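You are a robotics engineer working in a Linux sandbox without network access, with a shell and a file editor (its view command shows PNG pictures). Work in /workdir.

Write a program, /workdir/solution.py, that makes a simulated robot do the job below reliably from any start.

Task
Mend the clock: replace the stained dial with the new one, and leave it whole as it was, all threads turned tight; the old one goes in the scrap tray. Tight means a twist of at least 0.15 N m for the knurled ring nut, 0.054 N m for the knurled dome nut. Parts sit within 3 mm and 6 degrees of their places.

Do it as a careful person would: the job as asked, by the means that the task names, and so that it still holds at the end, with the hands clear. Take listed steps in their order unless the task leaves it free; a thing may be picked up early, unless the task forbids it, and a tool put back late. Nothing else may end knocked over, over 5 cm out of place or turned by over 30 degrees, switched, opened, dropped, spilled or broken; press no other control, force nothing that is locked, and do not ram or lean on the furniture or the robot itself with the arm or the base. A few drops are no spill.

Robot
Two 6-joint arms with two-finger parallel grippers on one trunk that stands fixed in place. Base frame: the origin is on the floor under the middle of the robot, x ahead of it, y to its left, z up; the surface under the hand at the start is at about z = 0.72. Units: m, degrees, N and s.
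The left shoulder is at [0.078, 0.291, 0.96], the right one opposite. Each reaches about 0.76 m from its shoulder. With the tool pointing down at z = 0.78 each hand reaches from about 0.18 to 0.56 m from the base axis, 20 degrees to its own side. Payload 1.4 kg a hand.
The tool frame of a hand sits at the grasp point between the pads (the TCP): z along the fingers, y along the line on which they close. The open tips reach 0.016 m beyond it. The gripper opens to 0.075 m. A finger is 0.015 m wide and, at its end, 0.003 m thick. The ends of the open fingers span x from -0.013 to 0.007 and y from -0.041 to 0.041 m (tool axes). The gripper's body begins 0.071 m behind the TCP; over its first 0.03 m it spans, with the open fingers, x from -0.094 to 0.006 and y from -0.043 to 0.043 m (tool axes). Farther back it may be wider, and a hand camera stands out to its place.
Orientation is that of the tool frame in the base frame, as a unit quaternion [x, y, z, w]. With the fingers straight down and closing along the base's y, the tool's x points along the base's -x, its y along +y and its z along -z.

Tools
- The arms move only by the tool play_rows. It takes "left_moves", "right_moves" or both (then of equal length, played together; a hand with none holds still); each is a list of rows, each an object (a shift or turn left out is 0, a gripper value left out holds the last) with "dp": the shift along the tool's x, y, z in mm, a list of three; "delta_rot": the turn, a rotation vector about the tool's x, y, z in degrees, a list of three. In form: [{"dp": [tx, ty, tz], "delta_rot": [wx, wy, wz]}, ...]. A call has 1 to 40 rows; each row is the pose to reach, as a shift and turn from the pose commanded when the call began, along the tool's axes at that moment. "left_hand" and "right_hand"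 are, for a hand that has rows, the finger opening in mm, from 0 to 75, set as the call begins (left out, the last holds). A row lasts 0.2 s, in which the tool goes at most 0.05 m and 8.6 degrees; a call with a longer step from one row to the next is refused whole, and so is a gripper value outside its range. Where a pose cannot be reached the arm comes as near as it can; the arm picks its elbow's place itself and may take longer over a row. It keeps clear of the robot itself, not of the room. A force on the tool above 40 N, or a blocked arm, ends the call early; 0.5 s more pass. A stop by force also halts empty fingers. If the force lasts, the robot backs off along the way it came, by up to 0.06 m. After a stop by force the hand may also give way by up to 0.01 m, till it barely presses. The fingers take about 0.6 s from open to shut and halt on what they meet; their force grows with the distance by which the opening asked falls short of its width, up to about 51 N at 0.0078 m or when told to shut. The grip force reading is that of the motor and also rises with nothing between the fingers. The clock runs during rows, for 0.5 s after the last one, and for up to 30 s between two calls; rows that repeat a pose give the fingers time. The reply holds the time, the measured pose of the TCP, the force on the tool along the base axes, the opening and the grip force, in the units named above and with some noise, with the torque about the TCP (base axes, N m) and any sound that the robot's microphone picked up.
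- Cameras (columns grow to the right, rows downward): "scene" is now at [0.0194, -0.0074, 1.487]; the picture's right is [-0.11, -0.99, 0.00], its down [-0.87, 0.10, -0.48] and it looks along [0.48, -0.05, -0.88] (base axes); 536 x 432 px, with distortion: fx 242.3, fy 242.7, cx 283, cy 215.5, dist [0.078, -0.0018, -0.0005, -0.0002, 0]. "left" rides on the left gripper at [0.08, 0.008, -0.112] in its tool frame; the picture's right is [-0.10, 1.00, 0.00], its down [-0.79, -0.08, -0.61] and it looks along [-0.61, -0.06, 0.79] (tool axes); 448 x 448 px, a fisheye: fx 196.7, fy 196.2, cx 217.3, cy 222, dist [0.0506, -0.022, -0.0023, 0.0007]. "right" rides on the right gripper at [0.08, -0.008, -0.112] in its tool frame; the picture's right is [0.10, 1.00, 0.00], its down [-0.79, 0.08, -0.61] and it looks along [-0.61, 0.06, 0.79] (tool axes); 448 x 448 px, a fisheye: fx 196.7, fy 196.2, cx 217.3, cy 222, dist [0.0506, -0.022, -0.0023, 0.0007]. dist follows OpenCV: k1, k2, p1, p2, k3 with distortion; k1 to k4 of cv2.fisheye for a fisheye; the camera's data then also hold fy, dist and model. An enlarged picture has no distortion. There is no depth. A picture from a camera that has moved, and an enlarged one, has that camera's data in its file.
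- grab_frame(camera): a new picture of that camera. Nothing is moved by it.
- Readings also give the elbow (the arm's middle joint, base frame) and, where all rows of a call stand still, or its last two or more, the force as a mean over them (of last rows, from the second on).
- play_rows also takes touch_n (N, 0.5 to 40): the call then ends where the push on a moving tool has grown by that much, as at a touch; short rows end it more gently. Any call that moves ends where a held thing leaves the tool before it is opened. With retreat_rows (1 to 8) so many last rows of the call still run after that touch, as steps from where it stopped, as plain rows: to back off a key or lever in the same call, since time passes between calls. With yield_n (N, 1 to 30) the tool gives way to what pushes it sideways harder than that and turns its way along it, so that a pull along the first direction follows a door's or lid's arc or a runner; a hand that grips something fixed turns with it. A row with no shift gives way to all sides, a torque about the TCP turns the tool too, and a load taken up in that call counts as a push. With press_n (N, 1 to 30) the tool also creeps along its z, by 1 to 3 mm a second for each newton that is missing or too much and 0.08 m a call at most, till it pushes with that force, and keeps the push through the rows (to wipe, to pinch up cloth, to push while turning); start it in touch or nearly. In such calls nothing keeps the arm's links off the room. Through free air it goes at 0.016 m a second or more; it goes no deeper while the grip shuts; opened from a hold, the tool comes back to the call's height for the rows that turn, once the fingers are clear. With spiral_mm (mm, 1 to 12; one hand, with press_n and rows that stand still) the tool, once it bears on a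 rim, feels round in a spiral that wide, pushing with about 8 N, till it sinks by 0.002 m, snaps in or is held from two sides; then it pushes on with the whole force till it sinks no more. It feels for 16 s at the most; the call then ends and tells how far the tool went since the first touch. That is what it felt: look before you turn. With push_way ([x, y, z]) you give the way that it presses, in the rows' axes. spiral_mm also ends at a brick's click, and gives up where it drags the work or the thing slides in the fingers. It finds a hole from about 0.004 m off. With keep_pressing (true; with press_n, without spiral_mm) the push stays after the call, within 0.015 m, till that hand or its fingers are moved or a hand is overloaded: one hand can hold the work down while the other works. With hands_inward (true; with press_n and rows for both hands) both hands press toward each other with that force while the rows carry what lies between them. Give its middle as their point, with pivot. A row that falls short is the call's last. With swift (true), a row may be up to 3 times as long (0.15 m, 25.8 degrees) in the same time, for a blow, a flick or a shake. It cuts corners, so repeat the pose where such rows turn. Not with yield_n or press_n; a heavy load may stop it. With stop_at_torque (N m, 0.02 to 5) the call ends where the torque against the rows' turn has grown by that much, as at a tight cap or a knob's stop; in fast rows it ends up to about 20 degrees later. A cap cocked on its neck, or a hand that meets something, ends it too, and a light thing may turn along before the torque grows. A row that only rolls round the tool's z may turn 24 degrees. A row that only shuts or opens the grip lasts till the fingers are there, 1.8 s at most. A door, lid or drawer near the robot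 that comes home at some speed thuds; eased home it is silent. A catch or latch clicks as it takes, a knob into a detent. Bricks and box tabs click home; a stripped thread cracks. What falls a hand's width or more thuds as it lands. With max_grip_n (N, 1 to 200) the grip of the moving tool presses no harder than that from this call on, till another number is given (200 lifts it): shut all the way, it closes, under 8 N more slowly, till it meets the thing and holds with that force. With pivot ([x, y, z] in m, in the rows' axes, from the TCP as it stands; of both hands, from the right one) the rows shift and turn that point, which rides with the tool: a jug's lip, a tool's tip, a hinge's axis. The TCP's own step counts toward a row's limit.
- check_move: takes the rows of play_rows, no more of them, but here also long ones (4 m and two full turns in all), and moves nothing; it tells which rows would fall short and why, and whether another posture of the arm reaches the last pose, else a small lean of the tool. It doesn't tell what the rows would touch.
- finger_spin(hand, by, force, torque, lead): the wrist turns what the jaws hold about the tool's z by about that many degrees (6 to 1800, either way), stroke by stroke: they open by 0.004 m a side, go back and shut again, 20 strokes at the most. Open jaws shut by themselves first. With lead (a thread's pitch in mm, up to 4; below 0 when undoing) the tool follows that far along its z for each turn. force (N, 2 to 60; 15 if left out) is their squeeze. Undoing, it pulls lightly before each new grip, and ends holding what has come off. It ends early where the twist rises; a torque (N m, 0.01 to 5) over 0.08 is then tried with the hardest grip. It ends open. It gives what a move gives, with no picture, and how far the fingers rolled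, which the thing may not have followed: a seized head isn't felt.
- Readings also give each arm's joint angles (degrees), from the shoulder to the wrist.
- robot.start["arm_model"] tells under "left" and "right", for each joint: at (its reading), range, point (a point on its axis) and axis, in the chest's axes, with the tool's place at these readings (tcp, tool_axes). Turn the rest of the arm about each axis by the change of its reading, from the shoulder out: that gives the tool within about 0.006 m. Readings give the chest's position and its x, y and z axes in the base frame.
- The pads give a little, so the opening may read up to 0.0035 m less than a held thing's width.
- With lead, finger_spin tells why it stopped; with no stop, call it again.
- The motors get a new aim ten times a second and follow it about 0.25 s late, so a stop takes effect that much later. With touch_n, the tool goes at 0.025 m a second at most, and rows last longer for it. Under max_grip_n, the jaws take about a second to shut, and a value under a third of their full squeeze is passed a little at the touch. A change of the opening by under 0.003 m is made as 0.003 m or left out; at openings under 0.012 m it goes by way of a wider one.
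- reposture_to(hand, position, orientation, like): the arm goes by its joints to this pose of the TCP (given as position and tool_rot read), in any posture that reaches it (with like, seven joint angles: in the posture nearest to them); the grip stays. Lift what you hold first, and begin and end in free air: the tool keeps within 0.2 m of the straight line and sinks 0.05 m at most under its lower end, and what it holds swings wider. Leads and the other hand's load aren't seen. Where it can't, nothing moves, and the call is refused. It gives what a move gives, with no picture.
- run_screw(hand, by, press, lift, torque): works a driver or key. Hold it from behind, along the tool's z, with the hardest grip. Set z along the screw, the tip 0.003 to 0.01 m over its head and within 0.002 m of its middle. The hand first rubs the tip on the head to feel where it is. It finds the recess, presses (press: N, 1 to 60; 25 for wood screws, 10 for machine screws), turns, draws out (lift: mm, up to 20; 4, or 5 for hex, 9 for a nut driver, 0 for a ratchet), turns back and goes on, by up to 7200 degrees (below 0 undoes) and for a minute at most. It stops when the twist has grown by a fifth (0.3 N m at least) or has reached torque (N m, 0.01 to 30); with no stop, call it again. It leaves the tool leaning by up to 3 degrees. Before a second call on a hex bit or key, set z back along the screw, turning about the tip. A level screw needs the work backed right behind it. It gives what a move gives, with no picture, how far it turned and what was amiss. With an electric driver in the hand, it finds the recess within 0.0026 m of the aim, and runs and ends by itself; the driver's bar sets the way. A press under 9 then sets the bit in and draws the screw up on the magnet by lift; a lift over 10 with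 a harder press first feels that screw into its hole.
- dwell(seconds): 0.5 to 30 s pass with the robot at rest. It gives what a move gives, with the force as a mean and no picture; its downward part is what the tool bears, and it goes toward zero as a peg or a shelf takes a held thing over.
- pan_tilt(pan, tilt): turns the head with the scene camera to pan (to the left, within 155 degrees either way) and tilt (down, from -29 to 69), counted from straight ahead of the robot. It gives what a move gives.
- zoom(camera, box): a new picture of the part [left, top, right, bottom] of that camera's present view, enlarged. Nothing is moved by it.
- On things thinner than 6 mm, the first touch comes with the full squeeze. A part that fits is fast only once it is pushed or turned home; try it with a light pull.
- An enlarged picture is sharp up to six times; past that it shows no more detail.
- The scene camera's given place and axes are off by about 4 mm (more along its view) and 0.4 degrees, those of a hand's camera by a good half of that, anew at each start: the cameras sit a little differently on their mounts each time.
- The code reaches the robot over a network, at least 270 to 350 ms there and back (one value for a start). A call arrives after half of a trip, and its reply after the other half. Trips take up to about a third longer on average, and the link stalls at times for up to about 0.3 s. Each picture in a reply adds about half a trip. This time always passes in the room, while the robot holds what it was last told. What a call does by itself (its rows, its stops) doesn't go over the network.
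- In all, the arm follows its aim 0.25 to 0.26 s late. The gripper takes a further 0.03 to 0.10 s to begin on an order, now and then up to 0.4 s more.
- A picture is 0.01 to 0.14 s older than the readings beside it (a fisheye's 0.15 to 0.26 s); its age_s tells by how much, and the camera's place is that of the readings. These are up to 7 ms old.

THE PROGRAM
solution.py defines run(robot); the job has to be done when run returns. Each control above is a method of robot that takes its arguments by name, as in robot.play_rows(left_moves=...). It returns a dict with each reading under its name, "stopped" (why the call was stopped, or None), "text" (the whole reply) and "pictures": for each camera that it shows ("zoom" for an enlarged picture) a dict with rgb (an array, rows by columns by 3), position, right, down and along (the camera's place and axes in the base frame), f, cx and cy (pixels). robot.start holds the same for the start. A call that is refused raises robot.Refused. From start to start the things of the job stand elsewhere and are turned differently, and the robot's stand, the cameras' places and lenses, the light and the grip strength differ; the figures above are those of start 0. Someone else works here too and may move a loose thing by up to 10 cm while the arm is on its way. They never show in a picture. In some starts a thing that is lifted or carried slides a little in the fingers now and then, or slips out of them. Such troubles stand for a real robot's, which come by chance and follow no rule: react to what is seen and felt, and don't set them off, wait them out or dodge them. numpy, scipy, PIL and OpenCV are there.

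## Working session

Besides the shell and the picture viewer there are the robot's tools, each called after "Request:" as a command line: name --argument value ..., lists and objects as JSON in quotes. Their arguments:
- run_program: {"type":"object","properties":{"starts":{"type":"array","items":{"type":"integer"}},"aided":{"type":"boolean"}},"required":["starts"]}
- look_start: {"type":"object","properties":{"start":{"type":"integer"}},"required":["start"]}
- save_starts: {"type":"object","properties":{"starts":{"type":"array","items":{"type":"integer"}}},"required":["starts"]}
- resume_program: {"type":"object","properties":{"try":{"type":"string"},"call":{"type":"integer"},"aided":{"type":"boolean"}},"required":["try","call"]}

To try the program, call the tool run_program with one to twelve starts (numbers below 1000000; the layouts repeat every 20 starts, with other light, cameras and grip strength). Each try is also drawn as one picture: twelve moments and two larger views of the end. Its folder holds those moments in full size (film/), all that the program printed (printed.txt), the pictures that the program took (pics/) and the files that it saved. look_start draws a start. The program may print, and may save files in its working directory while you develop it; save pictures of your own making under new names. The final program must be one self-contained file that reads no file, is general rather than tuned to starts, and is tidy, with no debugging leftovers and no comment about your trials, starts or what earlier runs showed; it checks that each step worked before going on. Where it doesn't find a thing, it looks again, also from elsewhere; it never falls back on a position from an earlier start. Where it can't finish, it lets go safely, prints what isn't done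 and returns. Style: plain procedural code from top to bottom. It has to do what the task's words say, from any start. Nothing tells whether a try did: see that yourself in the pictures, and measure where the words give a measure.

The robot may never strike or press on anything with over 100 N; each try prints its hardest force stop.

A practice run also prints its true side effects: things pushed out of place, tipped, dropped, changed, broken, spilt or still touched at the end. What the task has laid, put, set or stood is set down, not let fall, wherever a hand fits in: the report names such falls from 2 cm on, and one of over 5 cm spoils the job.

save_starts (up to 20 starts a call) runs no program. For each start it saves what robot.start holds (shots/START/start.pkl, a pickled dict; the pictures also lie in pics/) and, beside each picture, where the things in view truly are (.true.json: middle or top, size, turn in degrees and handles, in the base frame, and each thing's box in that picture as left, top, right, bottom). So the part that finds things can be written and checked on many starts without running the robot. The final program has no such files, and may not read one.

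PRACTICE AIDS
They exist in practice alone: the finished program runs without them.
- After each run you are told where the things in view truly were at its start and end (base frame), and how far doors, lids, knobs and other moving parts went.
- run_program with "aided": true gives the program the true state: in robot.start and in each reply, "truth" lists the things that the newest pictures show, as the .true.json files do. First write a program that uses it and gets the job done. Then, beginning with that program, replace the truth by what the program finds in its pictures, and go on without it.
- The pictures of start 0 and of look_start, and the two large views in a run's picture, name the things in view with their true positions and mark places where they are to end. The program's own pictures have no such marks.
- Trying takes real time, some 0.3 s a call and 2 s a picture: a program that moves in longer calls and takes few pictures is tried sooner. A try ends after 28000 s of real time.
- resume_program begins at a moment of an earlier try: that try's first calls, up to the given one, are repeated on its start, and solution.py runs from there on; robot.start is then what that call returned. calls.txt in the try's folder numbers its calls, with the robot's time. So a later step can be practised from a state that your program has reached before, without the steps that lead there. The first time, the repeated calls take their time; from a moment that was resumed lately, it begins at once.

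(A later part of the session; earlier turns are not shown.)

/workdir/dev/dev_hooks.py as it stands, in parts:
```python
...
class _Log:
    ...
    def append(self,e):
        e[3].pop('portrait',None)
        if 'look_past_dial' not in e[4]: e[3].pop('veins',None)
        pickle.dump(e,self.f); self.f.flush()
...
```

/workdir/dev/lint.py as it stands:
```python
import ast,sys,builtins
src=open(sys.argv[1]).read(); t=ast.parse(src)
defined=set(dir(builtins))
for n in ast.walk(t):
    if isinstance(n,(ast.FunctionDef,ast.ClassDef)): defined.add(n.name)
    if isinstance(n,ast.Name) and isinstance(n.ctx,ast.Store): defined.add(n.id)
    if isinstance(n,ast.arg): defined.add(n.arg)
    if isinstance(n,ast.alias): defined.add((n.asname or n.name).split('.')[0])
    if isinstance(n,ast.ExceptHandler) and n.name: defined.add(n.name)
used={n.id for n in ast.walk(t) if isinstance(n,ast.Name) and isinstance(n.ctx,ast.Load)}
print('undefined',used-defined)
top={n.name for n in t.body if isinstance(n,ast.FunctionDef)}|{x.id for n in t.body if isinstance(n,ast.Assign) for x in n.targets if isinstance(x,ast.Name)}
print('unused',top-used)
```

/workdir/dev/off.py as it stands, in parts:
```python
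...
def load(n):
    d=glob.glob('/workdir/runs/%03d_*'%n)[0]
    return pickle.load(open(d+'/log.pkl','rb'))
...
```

```bash
cd /workdir/dev; cat p6_back.py; cat final.py
```

```text
# ---------------------------------------------------------------- putting the parts back

def flush(pitch):
    """Height of the finger ends' middle when their lower edge rests on something."""
    return 6 * MM * abs(np.sin(np.radians(pitch)))


def cramping(goal, part):
    """How far the fingers, open around a part on the dial, reach into the rim or the ring nut."""
    ends = [(x * MM, side * (part.width / 2 + y * MM), 0) for x, y, side in product((-6, 0, 6), (2, 8), (1, -1))]
    points = apply(inv(S.clock) @ goal, ends)[:, :2]
    return max(np.abs(points).max() - WALL + 4 * MM, 15 * MM - norm(points, axis=1).min(), 0)


def choose_grip(part):
    """The best arm and grip for a lying part, and whether that grip also serves at the shaft."""
    best = (np.inf,)
    for arm, pitch, yaw in product(S.arms.values(), {S.pitch, -35, -20, 0, 15, 25, 35}, range(-180, 180, 15)):
        askew = bool(part.blade) and abs(yaw) > 15
        serves = arm is S.arm and pitch == S.pitch and not askew and (not part.blade or S.span[0] < yaw < S.span[1])
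        cost = (0 if serves else 1) + abs(pitch - S.pitch) / 40 + abs(yaw) / (150 if part.blade and serves else 2000)
        goal = hold(part.pose, 0, yaw, pitch)
        cost += crowding(goal) + 1.1 * retries(goal) + (askew and abs(yaw) < 165)
        cost += cramping(goal, part) / MM if on_case(goal[:3, 3]) else 0
        if cost < best[0] and all(posture(arm, raised(goal, z)) is not None for z in (goal[2, 3], CARRY)):
            best = (cost, arm, pitch, yaw, serves)
    if len(best) == 1:
        raise Trouble("no hand reaches the %s" % part.name)
    _, arm, pitch, yaw, serves = best
    say('grip', part.name, '%.2f' % best[0], arm.name, pitch, yaw, serves)
    if not part.blade:
        part.pose, yaw = part.pose @ turn(z=yaw), 0
    return arm, hold(np.eye(4), flush(pitch), yaw, pitch), serves


def straddle_on_table(arm, part, grip):
    """Stand the open fingers on the table on both sides of a part; tells how far ahead of their middle it lies."""
    travel(arm, raised(part.pose, CARRY) @ grip, gap=75 * MM)
    spot_part(arm, part, 40 * MM, 15)
    move(arm, raised(part.pose, CARRY) @ grip, gap=part.width + 18 * MM)
    move(arm, shift(z=22 * MM) @ part.pose @ grip, step=15 * MM)
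    spot_part(arm, part, 15 * MM, 9)
    goal = part.pose @ grip
    for attempt in range(5):
        if attempt:
            move(arm, shift(z=9 * MM) @ goal, step=3 * MM)
        land(arm, goal)
        if not attempt or where(arm)[2, 3] < goal[2, 3]:
            trust(arm, raised(where(arm), goal[2, 3]))
        spot_part(arm, part, 9 * MM, 6)
        error = miss(part.pose @ grip, where(arm))[:3] * (1, 1, 0)
        along, across, _ = error @ goal[:3, :3]
        dbg('landed', part.name, along / MM, across / MM, arm=arm)
        if abs(across) < 3 * MM and abs(along) < (1.6 + 0.4 * attempt) * MM:
            break
        goal = shift(*0.6 * error) @ goal
    return along


def straddle_on_clock(arm, part, grip):
    """Bring the open fingers down on both sides of a part that has fallen on the dial."""
    goal = part.pose @ grip
    travel(arm, shift(z=ABOVE) @ goal, gap=part.width + 9 * MM)
    look(arm, S.clock, 30 * MM)
    for z in (ABOVE - 10 * MM, 16 * MM, DEPTH):
        home(arm, shift(z=z) @ goal, S.clock, up=2 * MM)
    return 0.0


def fetch(arm, part, grip):
    """Pick a part up with the finger ends flush with its underside, so that its height in the hand is known."""
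    S.tried.append(part.pose @ grip)
    make_way(arm)
    try:
        along = (straddle_on_clock if on_case(part.pose[:3, 3]) else straddle_on_table)(arm, part, grip)
    finally:
        pose, part.pose = part.pose, None
    grip_part(arm, part, 45)
    arm.held, arm.refuge = shift(along) @ inv(grip), part.spot
    move(arm, shift(z=20 * MM) @ pose @ grip, step=5 * MM)
    dbg('fetched', part.name, arm=arm)
    rise(arm)


def shift_part(part):
    """Move a part from where it lies badly to a good place on the table."""
    arm, grip, _ = choose_grip(part)
    choose_spot(part, (arm, grip))
    fetch(arm, part, grip)
    park(arm, part)


def check_part(arm, part):
    """Measure how the part now sits in the fingers."""
    seen = see_part(arm, part, where(arm) @ arm.held, 6 * MM, 15)
    if seen is None or not holding(arm, part):
        raise Trouble("the %s does not sit right in the fingers" % part.name)
    arm.held = seen


def off_shaft(arm):
    """Where the held part is in the clock's frame, as the hand's camera sees it."""
    dial = see_dial(arm, S.clock)
    if dial is None:
        raise Trouble("the dial is out of sight")
    say('   on shaft n%d' % S.n, (inv(dial) @ arm.held)[:3, 3] / MM)
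    return (inv(dial) @ arm.held)[:3, 3]


def put_on(part, z, yaw, within):
    """Bring the held part over the shaft and down it to this height."""
    arm, place = S.arm, S.clock @ level(0, 0, z, yaw)
    come_over(yaw + heading(inv(arm.held)) - 90)
    check_part(arm, part)
    goal = raised(place, MOUNTED + SHAFT) @ inv(arm.held)
    for _ in range(6):
        home(arm, shift(z=6 * MM) @ goal, S.clock, side=1.3 * MM, up=2 * MM)
        move(arm, shift(z=-8 * MM) @ goal, step=2.5 * MM)
        off = off_shaft(arm)
        if norm(off[:2]) < (4 * MM if off[2] < SHAFT - 0.8 * MM else 1 * MM):
            break
        goal = shift(*S.clock[:2, :2] @ off[:2] * -0.5) @ goal
    lower(arm, place, within, 4.5)
    if norm(off_shaft(arm)[:2]) > 4 * MM:
        raise Trouble("the %s has gone down beside the shaft" % part.name)


def push_on(part):
    """Slide the held clock hand down its pipe, pointing at 12, and press it home."""
    arm, place = S.arm, S.clock @ shift(z=part.seat)
    S.heard = ""
    put_on(part, part.seat, 0, 2.5 * MM)
    goal, arm.held = place @ inv(arm.held), None
    for higher in (0, 3 * MM):
        if higher and "snap" not in S.heard:
            release(arm, 6 * MM)
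            home(arm, shift(z=higher) @ goal, S.clock)
            grip_part(arm, part, 200)
        for newtons in range(8, 32, 5):
            if "snap" not in S.heard:
                press(arm, newtons)
                dbg('press', newtons, part.name)
        move(arm, where(arm), step=4 * MM)
    release(arm, 10 * MM)
    move(arm, hold(S.clock, ABOVE - 10 * MM), step=6 * MM)
    look(arm, S.clock)
    dbg('pushed', part.name)
    if "snap" not in S.heard or not points_at_twelve(part):
        raise Trouble("the %s does not sit right" % part.name)


def points_at_twelve(part):
    place = S.clock @ shift(z=part.seat)
    seen = see_part(S.arm, part, place, 6 * MM, 21)
    if seen is None:
        return False
    x, y, _ = apply(inv(place) @ where(S.arm) @ seen, (0, part.blade, 0))
    return abs(np.degrees(np.arctan2(x, y))) < 4


def turn_in(arm, grip, z, yaws, **options):
    """Turn a nut slowly about the shaft; grip is the pose of the finger ends on it."""
    count = int(abs(yaws[1] - yaws[0]) / 6.5) + 1
    goals = [S.clock @ level(0, 0, z, yaw) @ grip for yaw in np.linspace(*yaws, count + 1)[1:]]
    return move(arm, *goals, spin=7, **options)


def yaw_of(arm):
    return S.span[0] + (heading(inv(S.clock) @ where(arm)) - 90 - S.span[0] + 60) % 360 - 60


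def start_thread(part):
    """Set the held nut on its thread and turn until it has caught."""
    arm, (first, last) = S.arm, S.span
    z = part.seat + 6 * part.lead
    for _ in range(6):
        put_on(part, z, last, 0.8 * MM)
        turn_in(arm, inv(arm.held), z - 3 * MM, (last, first))
        dbg('started', part.name)
        if threaded(arm) and holding(arm, part):
            part.threaded, arm.held = z, None
            return
        rise(arm)
    raise Trouble("the %s does not catch its thread" % part.name)


def tighten(arm, part, z, idle):
    """Turn on in small steps with the hardest grip until the twist has been well over what is asked."""
    fingers(arm, 0, 3, max_grip_n=200)
    firm = 0.0
    for yaw in np.arange(yaw_of(arm), S.span[0] + 3, -3)[:16]:
        turn_in(arm, hold(np.eye(4), DEPTH), z, (yaw, yaw - 3))
        dbg('tighten', yaw, yaw_of(arm), part.name)
        call("dwell", seconds=0.5)
        firm += max(0, (twisting(arm) - idle) / part.tight - 1)
        say('   twist %.2f firm %.2f' % (twisting(arm), firm))
        if firm > 1.2 and holding(arm, part):
            return True
    return False


def screw_home(part):
    """Run a started nut down stroke by stroke and tighten it."""
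    arm, (first, last) = S.arm, S.span
    wide, idle = part.width + 8 * MM, [0.06]
    if height(arm) > ABOVE:
        come_over(last, wide)
    for stroke in range(25):
        z = max(part.threaded - part.lead * (last - yaw_of(arm)) / 360, part.seat)
        swing(arm, (z + DEPTH + 5 * MM,), (yaw_of(arm), last), wait=3, gap=wide,
              end=[hold(S.clock, z + DEPTH + up * MM, last) for up in (3, 0)])
        learn_sag(arm, 0.3)
        home(arm, hold(S.clock, z + DEPTH, last), S.clock if stroke % 3 == 0 else None, up=1.5 * MM)
        part.threaded = None
        grip_part(arm, part, 30)
        part.threaded = z
        reply = turn_in(arm, hold(np.eye(4), DEPTH), z - 1 * MM, (last, first), stop_at_torque=0.03 + 0.3 * part.tight)
        dbg('stroke', stroke, yaw_of(arm), part.name)
        if not reply["stopped"]:
            idle.append(twisting(arm))
        elif tighten(arm, part, z, max(0.07, np.median(idle))):
            dbg('tight', '%.3f' % np.median(idle), part.name)
            release(arm, 10 * MM)
            rise(arm)
            return
    part.threaded = None
    raise Trouble("the %s does not get tight" % part.name)


def put_back(part):
    """Take a part from wherever it is now and make it fast on the shaft."""
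    S.pitch = part.pitch
    if part.threaded is None:
        if part.pose is None:
            take_off(part)
        if not choose_grip(part)[2]:
            shift_part(part)
        fetch(S.arm, part, choose_grip(part)[1])
        (start_thread if part.lead else push_on)(part)
    if part.lead:
        screw_home(part)
    part.spot = None
import glob,re,ast
s=''.join(open(f).read() for f in sorted(glob.glob('/workdir/dev/p[0-9]_*.py')))
s=''.join(l for l in s.splitlines(True) if not re.match(r'\s*(dbg|say)\(',l))
ast.parse(s); open('/workdir/solution.py','w').write(s)
print(len(s.splitlines()),'lines; longest',max(map(len,s.splitlines())))
```

```bash
cd /workdir; python3 dev/final.py; cd dev; python3 lint.py ../solution.py; grep -n "dbg\|say(\|truth\|S\.n\b\|S\.what\|open(\|pickle" ../solution.py
```

```text
1788 lines; longest 130
undefined set()
unused {'run'}
```

Request:
run_program --starts '[200,201,202,203,204,205,206,207,208,209,210,211]'

```text
start 200: the program ran to its end; ended at 1878 s after 974 calls; force stops 0; side effects: none; picture: runs/044_start200/film.png
truly, at the start (base frame, m): new dial middle [0.619, 0.126, 0.727], turned -58.0 degrees; knurled ring nut middle [0.481, 0.028, 0.757], turned -135.0 degrees; hour hand middle [0.489, 0.02, 0.765], turned -135.0 degrees; minute hand middle [0.494, 0.015, 0.774], turned -135.0 degrees; knurled dome nut middle [0.481, 0.028, 0.784], turned -135.0 degrees; stained dial middle [0.481, 0.028, 0.757], turned -135.0 degrees; scrap tray top [0.346, -0.205, 0.724], turned -135.0 degrees; scrap tray middle [0.346, -0.205, 0.734], turned -135.0 degrees; onyx clock case middle [0.477, 0.032, 0.752], turned -135.0 degrees; round gem middle [0.148, -0.304, 0.726], turned -135.0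 degrees; square gem middle [0.148, -0.403, 0.726], turned -155.0 degrees; leaflet middle [0.743, -0.093, 0.853], turned -135.0 degrees
truly, at the end (base frame, m): new dial middle [0.479, 0.03, 0.757], turned -135.0 degrees; knurled ring nut middle [0.479, 0.03, 0.757], turned -79.0 degrees; hour hand middle [0.487, 0.022, 0.765], turned -136.0 degrees; minute hand middle [0.493, 0.016, 0.774], turned -134.0 degrees; knurled dome nut middle [0.479, 0.03, 0.784], turned -60.0 degrees; stained dial middle [0.355, -0.209, 0.731], turned 135.0 degrees; scrap tray top [0.346, -0.205, 0.724], turned -135.0 degrees; scrap tray middle [0.346, -0.205, 0.734], turned -135.0 degrees; necklace setting block middle [-0.043, -0.495, 0.736], turned -135.0 degrees; leaflet middle [0.204, -0.742, 0.853], turned -135.0 degrees
Done: find the things.
Done: take the dome nut off.
Done: take the minute hand off.
Done: take the hour hand off.
Done: take the ring nut off.
Done: scrap the stained dial.
Done: fit the new dial.
Done: look it over.
Done: put the ring nut back.
Done: put the hour hand back.
Done: put the minute hand back.
Done: put the dome nut back.
Done: clear the hands.

start 201: the program ran to its end; ended at 1528 s after 712 calls; force stops 0; side effects: none; picture: runs/044_start201/film.png
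truly, at the start (base frame, m): new dial middle [0.557, 0.153, 0.727], turned 165.0 degrees; knurled ring nut middle [0.42, -0.04, 0.757], turned -90.0 degrees; hour hand middle [0.432, -0.04, 0.765], turned -90.0 degrees; minute hand middle [0.439, -0.04, 0.774], turned -90.0 degrees; knurled dome nut middle [0.42, -0.04, 0.784], turned -90.0 degrees; stained dial middle [0.42, -0.04, 0.757], turned -90.0 degrees; scrap tray top [0.49, -0.3, 0.724], turned -90.0 degrees; onyx clock case middle [0.414, -0.04, 0.752], turned -90.0 degrees; scrap tray middle [0.49, -0.3, 0.734], turned -90.0 degrees; round gem middle [0.42, -0.51, 0.726], turned -90.0 degrees; drop gem middle [0.348, -0.579, 0.726], turned 60.0 degrees; small round gem middle [0.42, -0.58, 0.726], turned -90.0 degrees
truly, at the end (base frame, m): new dial middle [0.419, -0.039, 0.757], turned -89.0 degrees; knurled ring nut middle [0.419, -0.039, 0.757], turned -52.0 degrees; hour hand middle [0.431, -0.039, 0.765], turned -88.0 degrees; minute hand middle [0.438, -0.039, 0.774], turned -89.0 degrees; knurled dome nut middle [0.419, -0.039, 0.784], turned -90.0 degrees; stained dial middle [0.497, -0.298, 0.731], turned -179.0 degrees; scrap tray top [0.49, -0.3, 0.724], turned -90.0 degrees; khus attar vial middle [0.36, 0.525, 0.75], turned -55.0 degrees; rose attar vial middle [0.41, 0.445, 0.75], turned -78.0 degrees; round gem middle [0.42, -0.51, 0.726], turned -90.0 degrees; drop gem middle [0.348, -0.579, 0.726], turned 60.0 degrees; small round gem middle [0.42, -0.58, 0.726], turned -90.0 degrees; scrap tray middle [0.49, -0.3, 0.734], turned -90.0 degrees; jasmine attar vial middle [0.49, 0.525, 0.75], turned -110.0 degrees; square gem middle [0.49, -0.58, 0.726], turned -110.0 degrees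; attar gift stand middle [0.44, 0.705, 0.732], turned -90.0 degrees
Done: find the things.
Done: take the dome nut off.
Done: take the minute hand off.
Done: take the hour hand off.
Done: take the ring nut off.
Done: scrap the stained dial.
Done: fit the new dial.
Done: look it over.
Done: put the ring nut back.
Done: put the hour hand back.
Done: put the minute hand back.
Mishap: the dome nut has gone down beside the shaft.
Mishap: the dome nut is not where it was.
Done: put the dome nut back.
Done: clear the hands.

start 202: the program ran to its end; ended at 1332 s after 587 calls; force stops 0; side effects: none; picture: runs/044_start202/film.png
truly, at the start (base frame, m): new dial middle [0.442, 0.132, 0.727], turned 98.0 degrees; knurled ring nut middle [0.42, -0.09, 0.757], turned -90.0 degrees; hour hand middle [0.432, -0.09, 0.765], turned -90.0 degrees; minute hand middle [0.439, -0.09, 0.774], turned -90.0 degrees; knurled dome nut middle [0.42, -0.09, 0.784], turned -90.0 degrees; stained dial middle [0.42, -0.09, 0.757], turned -90.0 degrees; scrap tray top [0.49, -0.35, 0.724], turned -90.0 degrees; scrap tray middle [0.49, -0.35, 0.734], turned -90.0 degrees; onyx clock case middle [0.414, -0.09, 0.752], turned -90.0 degrees; round gem middle [0.42, -0.56, 0.726], turned -90.0 degrees; drop gem middle [0.348, -0.629, 0.726], turned 60.0 degrees; small round gem middle [0.42, -0.63, 0.726], turned -90.0 degrees; square gem middle [0.49, -0.63, 0.726], turned -110.0 degrees
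truly, at the end (base frame, m): new dial middle [0.419, -0.091, 0.757], turned -89.0 degrees; knurled ring nut middle [0.419, -0.091, 0.757], turned -53.0 degrees; hour hand middle [0.431, -0.091, 0.765], turned -88.0 degrees; minute hand middle [0.438, -0.091, 0.774], turned -89.0 degrees; knurled dome nut middle [0.419, -0.091, 0.784], turned -53.0 degrees; stained dial middle [0.501, -0.347, 0.731], turned -90.0 degrees; scrap tray top [0.49, -0.35, 0.724], turned -90.0 degrees; khus attar vial middle [0.36, 0.475, 0.75], turned -55.0 degrees; rose attar vial middle [0.41, 0.395, 0.75], turned -78.0 degrees; round gem middle [0.42, -0.56, 0.726], turned -90.0 degrees; scrap tray middle [0.49, -0.35, 0.734], turned -90.0 degrees; jasmine attar vial middle [0.49, 0.475, 0.75], turned -110.0 degrees; drop gem middle [0.348, -0.629, 0.726], turned 60.0 degrees; small round gem middle [0.42, -0.63, 0.726], turned -90.0 degrees; attar gift stand middle [0.44, 0.655, 0.732], turned -90.0 degrees; square gem middle [0.49, -0.63, 0.726], turned -110.0 degrees
Done: find the things.
Done: take the dome nut off.
Done: take the minute hand off.
Done: take the hour hand off.
Done: take the ring nut off.
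Done: scrap the stained dial.
Done: fit the new dial.
Done: look it over.
Done: put the ring nut back.
Done: put the hour hand back.
Done: put the minute hand back.
Done: put the dome nut back.
Done: clear the hands.

start 203: the program ran to its end; ended at 1507 s after 699 calls; force stops 0; side effects: none; picture: runs/044_start203/film.png
truly, at the start (base frame, m): new dial middle [0.397, 0.371, 0.727], turned -177.0 degrees; knurled ring nut middle [0.47, 0.06, 0.757], turned -90.0 degrees; stained dial middle [0.47, 0.06, 0.757], turned -90.0 degrees; scrap tray top [0.54, -0.2, 0.724], turned -90.0 degrees; onyx clock case middle [0.464, 0.06, 0.752], turned -90.0 degrees; scrap tray middle [0.54, -0.2, 0.734], turned -90.0 degrees; rose attar vial middle [0.46, 0.545, 0.75], turned -78.0 degrees
truly, at the end (base frame, m): new dial middle [0.469, 0.061, 0.757], turned -90.0 degrees; knurled ring nut middle [0.469, 0.061, 0.757], turned -53.0 degrees; hour hand middle [0.481, 0.061, 0.765], turned -89.0 degrees; minute hand middle [0.488, 0.061, 0.774], turned -90.0 degrees; knurled dome nut middle [0.469, 0.061, 0.784], turned -44.0 degrees; stained dial middle [0.547, -0.192, 0.731], turned -90.0 degrees; scrap tray top [0.54, -0.2, 0.724], turned -90.0 degrees; drop gem middle [0.398, -0.479, 0.726], turned 60.0 degrees; round gem middle [0.47, -0.41, 0.726], turned -90.0 degrees; small round gem middle [0.47, -0.48, 0.726], turned -90.0 degrees; rose attar vial middle [0.46, 0.545, 0.75], turned -78.0 degrees; khus attar vial middle [0.41, 0.625, 0.75], turned -55.0 degrees; square gem middle [0.54, -0.48, 0.726], turned -110.0 degrees; scrap tray middle [0.54, -0.2, 0.734], turned -90.0 degrees; necklace setting block middle [0.47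, -0.68, 0.736], turned -90.0 degrees; jasmine attar vial middle [0.54, 0.625, 0.75], turned -110.0 degrees
Done: find the things.
Done: take the dome nut off.
Done: take the minute hand off.
Done: take the hour hand off.
Done: take the ring nut off.
Done: scrap the stained dial.
Done: fit the new dial.
Done: look it over.
Done: put the ring nut back.
Done: put the hour hand back.
Done: put the minute hand back.
Done: put the dome nut back.
Done: clear the hands.

start 204: the program ran to its end; ended at 1220 s after 516 calls; force stops 0; side effects: none; picture: runs/044_start204/film.png
truly, at the start (base frame, m): new dial middle [0.275, 0.202, 0.727], turned 134.0 degrees; knurled ring nut middle [0.32, -0.09, 0.757], turned -90.0 degrees; hour hand middle [0.332, -0.09, 0.765], turned -90.0 degrees; minute hand middle [0.339, -0.09, 0.774], turned -90.0 degrees; knurled dome nut middle [0.32, -0.09, 0.784], turned -90.0 degrees; stained dial middle [0.32, -0.09, 0.757], turned -90.0 degrees; scrap tray top [0.39, -0.35, 0.724], turned -90.0 degrees; onyx clock case middle [0.314, -0.09, 0.752], turned -90.0 degrees; scrap tray middle [0.39, -0.35, 0.734], turned -90.0 degrees; round gem middle [0.32, -0.56, 0.726], turned -90.0 degrees; leaflet middle [0.667, -0.14, 0.853], turned -80.0 degrees; small round gem middle [0.32, -0.63, 0.726], turned -90.0 degrees; square gem middle [0.39, -0.63, 0.726], turned -110.0 degrees; drop gem middle [0.248, -0.629, 0.726], turned 60.0 degrees; rose attar vial middle [0.31, 0.395, 0.75], turned -78.0 degrees
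truly, at the end (base frame, m): new dial middle [0.319, -0.091, 0.757], turned -90.0 degrees; knurled ring nut middle [0.318, -0.091, 0.757], turned 0.0 degrees; hour hand middle [0.33, -0.091, 0.765], turned -89.0 degrees; minute hand middle [0.338, -0.091, 0.774], turned -89.0 degrees; knurled dome nut middle [0.318, -0.091, 0.784], turned 4.0 degrees; stained dial middle [0.397, -0.344, 0.731], turned -89.0 degrees; scrap tray top [0.39, -0.35, 0.724], turned -90.0 degrees; rose attar vial middle [0.31, 0.395, 0.75], turned -78.0 degrees; khus attar vial middle [0.26, 0.475, 0.75], turned -55.0 degrees; jasmine attar vial middle [0.39, 0.475, 0.75], turned -110.0 degrees; scrap tray middle [0.39, -0.35, 0.734], turned -90.0 degrees; round gem middle [0.32, -0.56, 0.726], turned -90.0 degrees; drop gem middle [0.248, -0.629, 0.726], turned 60.0 degrees; small round gem middle [0.32, -0.63, 0.726], turned -90.0 degrees; attar gift stand middle [0.34, 0.655, 0.732], turned -90.0 degrees; square gem middle [0.39, -0.63, 0.726], turned -110.0 degrees
Done: find the things.
Done: take the dome nut off.
Done: take the minute hand off.
Done: take the hour hand off.
Done: take the ring nut off.
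Done: scrap the stained dial.
Done: fit the new dial.
Done: look it over.
Done: put the ring nut back.
Done: put the hour hand back.
Done: put the minute hand back.
Done: put the dome nut back.
Done: clear the hands.

start 205: the program ran to its end; ended at 1328 s after 553 calls; force stops 0; side effects: none; picture: runs/044_start205/film.png
truly, at the start (base frame, m): new dial middle [0.357, 0.1, 0.727], turned 129.0 degrees; knurled ring nut middle [0.32, -0.09, 0.757], turned -90.0 degrees; hour hand middle [0.332, -0.09, 0.765], turned -90.0 degrees; minute hand middle [0.339, -0.09, 0.774], turned -90.0 degrees; knurled dome nut middle [0.32, -0.09, 0.784], turned -90.0 degrees; stained dial middle [0.32, -0.09, 0.757], turned -90.0 degrees; scrap tray top [0.39, -0.35, 0.724], turned -90.0 degrees; onyx clock case middle [0.314, -0.09, 0.752], turned -90.0 degrees; scrap tray middle [0.39, -0.35, 0.734], turned -90.0 degrees; leaflet middle [0.628, -0.188, 0.853], turned -87.0 degrees; rose attar vial middle [0.31, 0.395, 0.75], turned -78.0 degrees; round gem middle [0.32, -0.56, 0.726], turned -90.0 degrees
truly, at the end (base frame, m): new dial middle [0.32, -0.089, 0.757], turned -89.0 degrees; knurled ring nut middle [0.32, -0.09, 0.757], turned 13.0 degrees; hour hand middle [0.331, -0.09, 0.765], turned -88.0 degrees; minute hand middle [0.339, -0.089, 0.774], turned -89.0 degrees; knurled dome nut middle [0.32, -0.09, 0.784], turned 30.0 degrees; stained dial middle [0.39, -0.349, 0.731], turned -90.0 degrees; scrap tray top [0.39, -0.35, 0.724], turned -90.0 degrees; rose attar vial middle [0.31, 0.395, 0.75], turned -78.0 degrees; khus attar vial middle [0.26, 0.475, 0.75], turned -55.0 degrees; jasmine attar vial middle [0.39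, 0.475, 0.75], turned -110.0 degrees; scrap tray middle [0.39, -0.35, 0.734], turned -90.0 degrees; round gem middle [0.32, -0.56, 0.726], turned -90.0 degrees; drop gem middle [0.248, -0.629, 0.726], turned 60.0 degrees; small round gem middle [0.32, -0.63, 0.726], turned -90.0 degrees; square gem middle [0.39, -0.63, 0.726], turned -110.0 degrees; attar gift stand middle [0.34, 0.655, 0.732], turned -90.0 degrees
Done: find the things.
Done: take the dome nut off.
Done: take the minute hand off.
Done: take the hour hand off.
Done: take the ring nut off.
Done: scrap the stained dial.
Done: fit the new dial.
Done: look it over.
Done: put the ring nut back.
Done: put the hour hand back.
Done: put the minute hand back.
Done: put the dome nut back.
Done: clear the hands.

start 206: the program ran to its end; ended at 1357 s after 586 calls; force stops 0; side effects: none; picture: runs/044_start206/film.png
truly, at the start (base frame, m): new dial middle [0.351, 0.104, 0.727], turned -52.0 degrees; knurled ring nut middle [0.37, -0.14, 0.757], turned -90.0 degrees; hour hand middle [0.382, -0.14, 0.765], turned -90.0 degrees; minute hand middle [0.389, -0.14, 0.774], turned -90.0 degrees; knurled dome nut middle [0.37, -0.14, 0.784], turned -90.0 degrees; stained dial middle [0.37, -0.14, 0.757], turned -90.0 degrees; scrap tray top [0.44, -0.4, 0.724], turned -90.0 degrees; onyx clock case middle [0.364, -0.14, 0.752], turned -90.0 degrees; scrap tray middle [0.44, -0.4, 0.734], turned -90.0 degrees; rose attar vial middle [0.36, 0.345, 0.75], turned -78.0 degrees; round gem middle [0.37, -0.61, 0.726], turned -90.0 degrees; khus attar vial middle [0.31, 0.425, 0.75], turned -55.0 degrees
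truly, at the end (base frame, m): new dial middle [0.368, -0.141, 0.757], turned -91.0 degrees; knurled ring nut middle [0.369, -0.141, 0.757], turned -11.0 degrees; hour hand middle [0.38, -0.141, 0.765], turned -92.0 degrees; minute hand middle [0.388, -0.141, 0.774], turned -90.0 degrees; knurled dome nut middle [0.369, -0.141, 0.784], turned 0.0 degrees; stained dial middle [0.45, -0.396, 0.731], turned 0.0 degrees; scrap tray top [0.44, -0.4, 0.724], turned -90.0 degrees; khus attar vial middle [0.31, 0.425, 0.75], turned -55.0 degrees; rose attar vial middle [0.36, 0.345, 0.75], turned -78.0 degrees; jasmine attar vial middle [0.44, 0.425, 0.75], turned -110.0 degrees; scrap tray middle [0.44, -0.4, 0.734], turned -90.0 degrees; round gem middle [0.37, -0.61, 0.726], turned -90.0 degrees; attar gift stand middle [0.39, 0.605, 0.732], turned -90.0 degrees; onyx clock case middle [0.363, -0.141, 0.752], turned -90.0 degrees; drop gem middle [0.298, -0.679, 0.726], turned 60.0 degrees; small round gem middle [0.37, -0.68, 0.726], turned -90.0 degrees
Done: find the things.
Done: take the dome nut off.
Done: take the minute hand off.
Done: take the hour hand off.
Done: take the ring nut off.
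Done: scrap the stained dial.
Done: fit the new dial.
Done: look it over.
Done: put the ring nut back.
Done: put the hour hand back.
Done: put the minute hand back.
Done: put the dome nut back.
Done: clear the hands.

start 207: the program ran to its end; ended at 1531 s after 679 calls; force stops 0; side effects: none; picture: runs/044_start207/film.png
truly, at the start (base frame, m): new dial middle [0.445, 0.212, 0.727], turned -76.0 degrees; knurled ring nut middle [0.42, -0.04, 0.757], turned -90.0 degrees; hour hand middle [0.432, -0.04, 0.765], turned -90.0 degrees; minute hand middle [0.439, -0.04, 0.774], turned -90.0 degrees; knurled dome nut middle [0.42, -0.04, 0.784], turned -90.0 degrees; stained dial middle [0.42, -0.04, 0.757], turned -90.0 degrees; scrap tray top [0.49, -0.3, 0.724], turned -90.0 degrees; onyx clock case middle [0.414, -0.04, 0.752], turned -90.0 degrees; scrap tray middle [0.49, -0.3, 0.734], turned -90.0 degrees; rose attar vial middle [0.41, 0.445, 0.75], turned -78.0 degrees; round gem middle [0.42, -0.51, 0.726], turned -90.0 degrees
truly, at the end (base frame, m): new dial middle [0.42, -0.041, 0.757], turned -90.0 degrees; knurled ring nut middle [0.419, -0.041, 0.757], turned -74.0 degrees; hour hand middle [0.431, -0.041, 0.765], turned -89.0 degrees; minute hand middle [0.439, -0.04, 0.774], turned -89.0 degrees; knurled dome nut middle [0.419, -0.041, 0.784], turned -51.0 degrees; stained dial middle [0.5, -0.297, 0.731], turned -180.0 degrees; scrap tray top [0.49, -0.3, 0.724], turned -90.0 degrees; rose attar vial middle [0.41, 0.445, 0.75], turned -78.0 degrees; khus attar vial middle [0.36, 0.525, 0.75], turned -55.0 degrees; round gem middle [0.42, -0.51, 0.726], turned -90.0 degrees; drop gem middle [0.348,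 -0.579, 0.726], turned 60.0 degrees; small round gem middle [0.42, -0.58, 0.726], turned -90.0 degrees; scrap tray middle [0.49, -0.3, 0.734], turned -90.0 degrees; jasmine attar vial middle [0.49, 0.525, 0.75], turned -110.0 degrees; square gem middle [0.49, -0.58, 0.726], turned -110.0 degrees; attar gift stand middle [0.44, 0.705, 0.732], turned -90.0 degrees
Done: find the things.
Done: take the dome nut off.
Done: take the minute hand off.
Done: take the hour hand off.
Done: take the ring nut off.
Done: scrap the stained dial.
Mishap: the hole does not find the shaft.
Done: fit the new dial.
Done: look it over.
Done: put the ring nut back.
Done: put the hour hand back.
Done: put the minute hand back.
Done: put the dome nut back.
Done: clear the hands.

start 208: the program ran to its end; ended at 1415 s after 643 calls; force stops 0; side effects: none; picture: runs/044_start208/film.png
truly, at the start (base frame, m): new dial middle [0.533, 0.198, 0.727], turned 11.0 degrees; knurled ring nut middle [0.42, -0.04, 0.757], turned -90.0 degrees; hour hand middle [0.432, -0.04, 0.765], turned -90.0 degrees; minute hand middle [0.439, -0.04, 0.774], turned -90.0 degrees; knurled dome nut middle [0.42, -0.04, 0.784], turned -90.0 degrees; stained dial middle [0.42, -0.04, 0.757], turned -90.0 degrees; scrap tray top [0.49, -0.3, 0.724], turned -90.0 degrees; onyx clock case middle [0.414, -0.04, 0.752], turned -90.0 degrees; scrap tray middle [0.49, -0.3, 0.734], turned -90.0 degrees; round gem middle [0.42, -0.51, 0.726], turned -90.0 degrees; rose attar vial middle [0.41, 0.445, 0.75], turned -78.0 degrees; drop gem middle [0.348, -0.579, 0.726], turned 60.0 degrees; small round gem middle [0.42, -0.58, 0.726], turned -90.0 degrees
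truly, at the end (base frame, m): new dial middle [0.419, -0.04, 0.757], turned -90.0 degrees; knurled ring nut middle [0.419, -0.041, 0.757], turned -50.0 degrees; hour hand middle [0.431, -0.041, 0.765], turned -91.0 degrees; minute hand middle [0.439, -0.04, 0.774], turned -89.0 degrees; knurled dome nut middle [0.419, -0.041, 0.784], turned -69.0 degrees; stained dial middle [0.5, -0.297, 0.731], turned 0.0 degrees; scrap tray top [0.49, -0.3, 0.724], turned -90.0 degrees; rose attar vial middle [0.41, 0.445, 0.75], turned -78.0 degrees; khus attar vial middle [0.36, 0.525, 0.75], turned -55.0 degrees; round gem middle [0.42, -0.51, 0.726], turned -90.0 degrees; drop gem middle [0.348, -0.579, 0.726], turned 60.0 degrees; small round gem middle [0.42, -0.58, 0.726], turned -90.0 degrees; scrap tray middle [0.49, -0.3, 0.734], turned -90.0 degrees; jasmine attar vial middle [0.49, 0.525, 0.75], turned -110.0 degrees; square gem middle [0.49, -0.58, 0.726], turned -110.0 degrees; attar gift stand middle [0.44, 0.705, 0.732], turned -90.0 degrees
Done: find the things.
Done: take the dome nut off.
Done: take the minute hand off.
Done: take the hour hand off.
Done: take the ring nut off.
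Done: scrap the stained dial.
Done: fit the new dial.
Done: look it over.
Done: put the ring nut back.
Done: put the hour hand back.
Done: put the minute hand back.
Done: put the dome nut back.
Done: clear the hands.

start 209: the program ran to its end; ended at 1484 s after 688 calls; force stops 0; side effects: none; picture: runs/044_start209/film.png
truly, at the start (base frame, m): new dial middle [0.434, 0.178, 0.727], turned -106.0 degrees; knurled ring nut middle [0.42, -0.04, 0.757], turned -90.0 degrees; knurled dome nut middle [0.42, -0.04, 0.784], turned -90.0 degrees; stained dial middle [0.42, -0.04, 0.757], turned -90.0 degrees; scrap tray top [0.49, -0.3, 0.724], turned -90.0 degrees; onyx clock case middle [0.414, -0.04, 0.752], turned -90.0 degrees; scrap tray middle [0.49, -0.3, 0.734], turned -90.0 degrees
truly, at the end (base frame, m): new dial middle [0.421, -0.04, 0.757], turned -90.0 degrees; knurled ring nut middle [0.42, -0.04, 0.757], turned -9.0 degrees; hour hand middle [0.432, -0.04, 0.765], turned -89.0 degrees; minute hand middle [0.44, -0.04, 0.774], turned -89.0 degrees; knurled dome nut middle [0.42, -0.04, 0.784], turned 8.0 degrees; stained dial middle [0.503, -0.302, 0.731], turned 180.0 degrees; scrap tray top [0.49, -0.3, 0.724], turned -90.0 degrees; khus attar vial middle [0.36, 0.525, 0.75], turned -55.0 degrees; rose attar vial middle [0.41, 0.445, 0.75], turned -78.0 degrees; round gem middle [0.42, -0.51, 0.726], turned -90.0 degrees; drop gem middle [0.348, -0.579, 0.726], turned 60.0 degrees; small round gem middle [0.42, -0.58, 0.726], turned -90.0 degrees; scrap tray middle [0.49, -0.3, 0.734], turned -90.0 degrees; jasmine attar vial middle [0.49, 0.525, 0.75], turned -110.0 degrees; square gem middle [0.49,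 -0.58, 0.726], turned -110.0 degrees; attar gift stand middle [0.44, 0.705, 0.732], turned -90.0 degrees
Done: find the things.
Done: take the dome nut off.
Done: take the minute hand off.
Done: take the hour hand off.
Done: take the ring nut off.
Done: scrap the stained dial.
Mishap: the hole does not find the shaft.
Done: fit the new dial.
Done: look it over.
Mishap: a pose is beyond the right arm's reach.
Done: put the ring nut back.
Done: put the hour hand back.
Done: put the minute hand back.
Done: put the dome nut back.
Done: clear the hands.

start 210: the program ran to its end; ended at 1569 s after 662 calls; force stops 0; side effects: none; picture: runs/044_start210/film.png
truly, at the start (base frame, m): new dial middle [0.602, 0.169, 0.727], turned 18.0 degrees; knurled ring nut middle [0.481, 0.028, 0.757], turned -135.0 degrees; stained dial middle [0.481, 0.028, 0.757], turned -135.0 degrees; scrap tray top [0.346, -0.205, 0.724], turned -135.0 degrees; onyx clock case middle [0.477, 0.032, 0.752], turned -135.0 degrees; scrap tray middle [0.346, -0.205, 0.734], turned -135.0 degrees; round gem middle [0.148, -0.304, 0.726], turned -135.0 degrees
truly, at the end (base frame, m): new dial middle [0.477, 0.032, 0.757], turned -134.0 degrees; knurled ring nut middle [0.477, 0.031, 0.757], turned 54.0 degrees; hour hand middle [0.485, 0.023, 0.765], turned -135.0 degrees; minute hand middle [0.491, 0.018, 0.774], turned -133.0 degrees; knurled dome nut middle [0.477, 0.031, 0.784], turned -86.0 degrees; stained dial middle [0.348, -0.207, 0.731], turned 135.0 degrees; scrap tray top [0.346, -0.205, 0.724], turned -135.0 degrees; round gem middle [0.148, -0.304, 0.726], turned -135.0 degrees; scrap tray middle [0.346, -0.205, 0.734], turned -135.0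 degrees; necklace setting block middle [-0.043, -0.495, 0.736], turned -135.0 degrees; leaflet middle [0.204, -0.742, 0.853], turned -135.0 degrees; leaflet middle [0.658, -0.258, 0.853], turned -146.0 degrees
Done: find the things.
Done: take the dome nut off.
Done: take the minute hand off.
Done: take the hour hand off.
Done: take the ring nut off.
Done: scrap the stained dial.
Done: fit the new dial.
Done: look it over.
Mishap: a pose is beyond the left arm's reach.
Done: put the ring nut back.
Done: put the hour hand back.
Done: put the minute hand back.
Done: put the dome nut back.
Done: clear the hands.

start 211: the program ran to its end; ended at 1344 s after 627 calls; force stops 0; side effects: none; picture: runs/044_start211/film.png
truly, at the start (base frame, m): new dial middle [0.441, 0.205, 0.727], turned 166.0 degrees; knurled ring nut middle [0.42, -0.04, 0.757], turned -90.0 degrees; hour hand middle [0.432, -0.04, 0.765], turned -90.0 degrees; minute hand middle [0.439, -0.04, 0.774], turned -90.0 degrees; knurled dome nut middle [0.42, -0.04, 0.784], turned -90.0 degrees; stained dial middle [0.42, -0.04, 0.757], turned -90.0 degrees; scrap tray top [0.49, -0.3, 0.724], turned -90.0 degrees; onyx clock case middle [0.414, -0.04, 0.752], turned -90.0 degrees; scrap tray middle [0.49, -0.3, 0.734], turned -90.0 degrees; leaflet middle [0.643, 0.046, 0.853], turned -96.0 degrees; rose attar vial middle [0.41, 0.445, 0.75], turned -78.0 degrees; round gem middle [0.42, -0.51, 0.726], turned -90.0 degrees; khus attar vial middle [0.36, 0.525, 0.75], turned -55.0 degrees; jasmine attar vial middle [0.49, 0.525, 0.75], turned -110.0 degrees
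truly, at the end (base frame, m): new dial middle [0.42, -0.04, 0.757], turned -90.0 degrees; knurled ring nut middle [0.42, -0.04, 0.757], turned -48.0 degrees; hour hand middle [0.431, -0.04, 0.765], turned -89.0 degrees; minute hand middle [0.439, -0.04, 0.774], turned -89.0 degrees; knurled dome nut middle [0.42, -0.04, 0.784], turned -51.0 degrees; stained dial middle [0.499, -0.296, 0.731], turned -180.0 degrees; scrap tray top [0.49, -0.3, 0.724], turned -90.0 degrees; rose attar vial middle [0.41, 0.445, 0.75], turned -78.0 degrees; khus attar vial middle [0.36, 0.525, 0.75], turned -55.0 degrees; round gem middle [0.42, -0.51, 0.726], turned -90.0 degrees; drop gem middle [0.348, -0.579, 0.726], turned 60.0 degrees; small round gem middle [0.42, -0.58, 0.726], turned -90.0 degrees; scrap tray middle [0.49, -0.3, 0.734], turned -90.0 degrees; jasmine attar vial middle [0.49, 0.525, 0.75], turned -110.0 degrees; square gem middle [0.49, -0.58, 0.726], turned -110.0 degrees; attar gift stand middle [0.44, 0.705, 0.732], turned -90.0 degrees
Done: find the things.
Done: take the dome nut off.
Done: take the minute hand off.
Done: take the hour hand off.
Done: take the ring nut off.
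Done: scrap the stained dial.
Done: fit the new dial.
Done: look it over.
Done: put the ring nut back.
Done: put the hour hand back.
Done: put the minute hand back.
Done: put the dome nut back.
Done: clear the hands.
```

```bash
cd /workdir; mkdir -p dev/old/v044; cp dev/p*.py solution.py dev/old/v044/; ls runs/044_start201 runs/044_start201/film; ls runs/044_start201/pics | wc -l; head -5 runs/044_start201/calls.txt | cut -c1-300; tail -12 runs/044_start201/calls.txt | cut -c1-300
```

```text
runs/044_start201:
calls.txt
film
film.png
pics
printed.txt
solution.py

runs/044_start201/film:
00_0s.png
01_42s.png
02_128s.png
03_211s.png
04_336s.png
05_504s.png
06_642s.png
07_802s.png
08_1000s.png
09_1214s.png
10_1308s.png
11_1528s.png
350
1 3.5 s play_rows
2 6.2 s play_rows
3 7.7 s pan_tilt
4 8.0 s grab_frame
5 8.8 s zoom
701 1510.7 s dwell
702 1512.0 s play_rows
703 1513.3 s dwell
704 1514.4 s play_rows
705 1515.8 s dwell
706 1516.8 s play_rows
707 1518.1 s dwell
708 1519.1 s play_rows
709 1520.4 s dwell
710 1522.3 s play_rows
711 1523.7 s play_rows
712 1527.8 s play_rows
```

View /workdir/runs/044_start201/film.png

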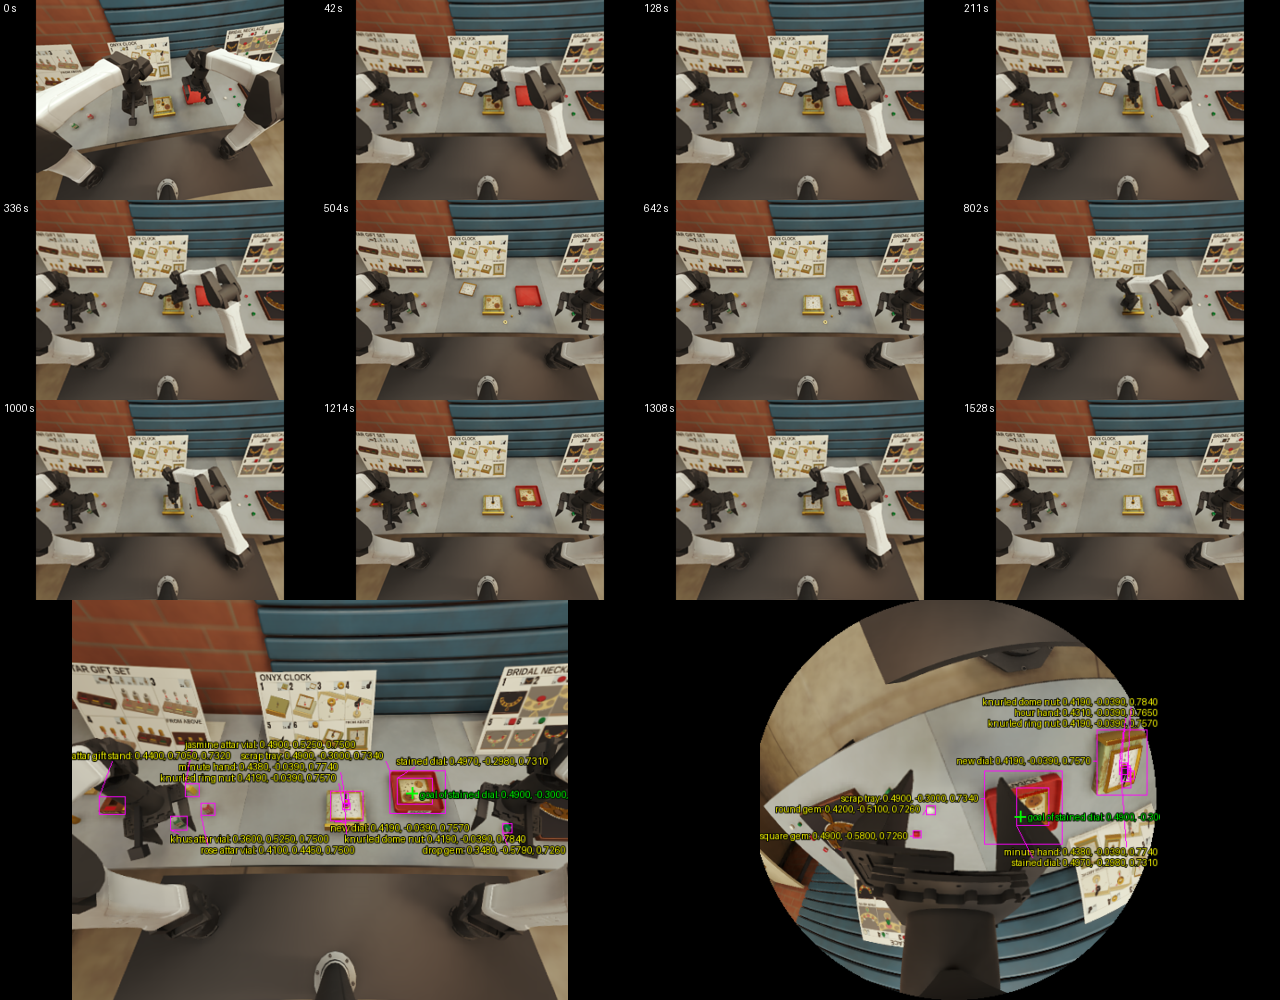

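```bash
cd /workdir; cat dev/mp.py; ls runs/044_start207/pics | head -5; for s in 201 207 209 210; do echo == $s; awk '{print $4}' runs/044_start$s/calls.txt | python3 -c "
import sys
L=[l.strip() for l in sys.stdin]
print([i+1 for i,l in enumerate(L) if l=='pan_tilt'])
"; done
```

```text
# usage: mp.py run cols width lo-hi|n ...  (pictures from the pics folder)
import sys,glob,cv2,numpy as np,os
d='/workdir/runs/'+sys.argv[1]; cols,w=int(sys.argv[2]),int(sys.argv[3])
P={int(os.path.basename(f).split('_')[0]):f for f in glob.glob(d+'/pics/*.png')}
sel=[]
for a in sys.argv[4:]:
    if a.isdigit(): sel.append(int(a))
    else: lo,hi=map(int,a.split('-')); sel+=[k for k in sorted(P) if lo<=k<=hi]
ims=[]
for k in sel:
    im=cv2.imread(P[k]); s=w/max(im.shape[:2]); im=cv2.resize(im,None,fx=s,fy=s,interpolation=cv2.INTER_AREA if s<1 else cv2.INTER_CUBIC)
    im=(255*(im/255.)**0.8).astype(np.uint8)
    c=np.zeros((w,w,3),np.uint8); c[:im.shape[0],:im.shape[1]]=im[:w,:w]; cv2.putText(c,str(k),(4,16),0,0.55,(0,255,0),2); ims.append(c)
cols=min(cols,len(ims))
while len(ims)%cols: ims.append(np.zeros_like(ims[0]))
cv2.imwrite('/workdir/pics/a.png',np.vstack([np.hstack(ims[i:i+cols]) for i in range(0,len(ims),cols)]))
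print(sel)
000_left.json
000_left.png
000_right.json
000_right.png
000_scene.json
== 201
[3]
== 207
[3]
== 209
[3]
== 210
[3]
```

```bash
cd /workdir; for s in 201 207 209 210; do echo == $s; python3 - <<E
import glob,json,os
out=[]
for f in sorted(glob.glob('runs/044_start$s/pics/*.json')):
    j=json.load(open(f)); b=os.path.basename(f)[:-5]
    p=j.get('position')
    if p and p[2]>1.3: out.append(int(b.split('_')[0]))
print(out, b)
E
done; cat runs/044_start207/pics/010*.json | head -c 600
```

```text
== 201
[0, 5, 6, 7, 8, 9, 10, 267, 268, 269, 294, 295, 296, 297, 298, 299, 300, 345, 346, 347, 348, 631, 632, 633, 634, 635, 636, 637, 638, 639, 640, 641, 653, 654, 655, 656, 657, 658, 659, 660, 661, 662, 663] 746_zoom
== 207
[0, 5, 6, 7, 8, 9, 10, 11, 291, 292, 293, 318, 319, 320, 321, 322, 323, 324, 325, 326, 385, 386, 387, 388, 433, 434, 435, 436] 722_zoom
== 209
[0, 5, 6, 7, 8, 9, 10, 243, 244, 245, 269, 270, 271, 272, 273, 274, 275, 276, 341, 342, 343, 344, 390, 391, 392, 393, 501, 502, 503] 716_zoom
== 210
[0, 5, 6, 7, 8, 9, 10, 11, 289, 290, 291, 316, 317, 318, 319, 320, 321, 322, 323, 352, 353, 354, 404, 405, 406, 407, 520, 521, 522] 700_zoom
{"position": [0.0212, 0.0001, 1.4883], "right": [0.0007, -1.0, 0.0], "down": [-0.8668, -0.0006, -0.4986], "along": [0.4986, 0.0003, -0.8668], "f": 1593.5, "cx": 144.5, "cy": 641.3, "age_s": 0.026}
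```

```bash
cd /workdir; python3 dev/mp.py 044_start201 7 220 614-668
```

```text
[616, 631, 632, 633, 634, 635, 636, 637, 638, 639, 640, 641, 643, 646, 653, 654, 655, 656, 657, 658, 659, 660, 661, 662, 663, 665, 668]
```

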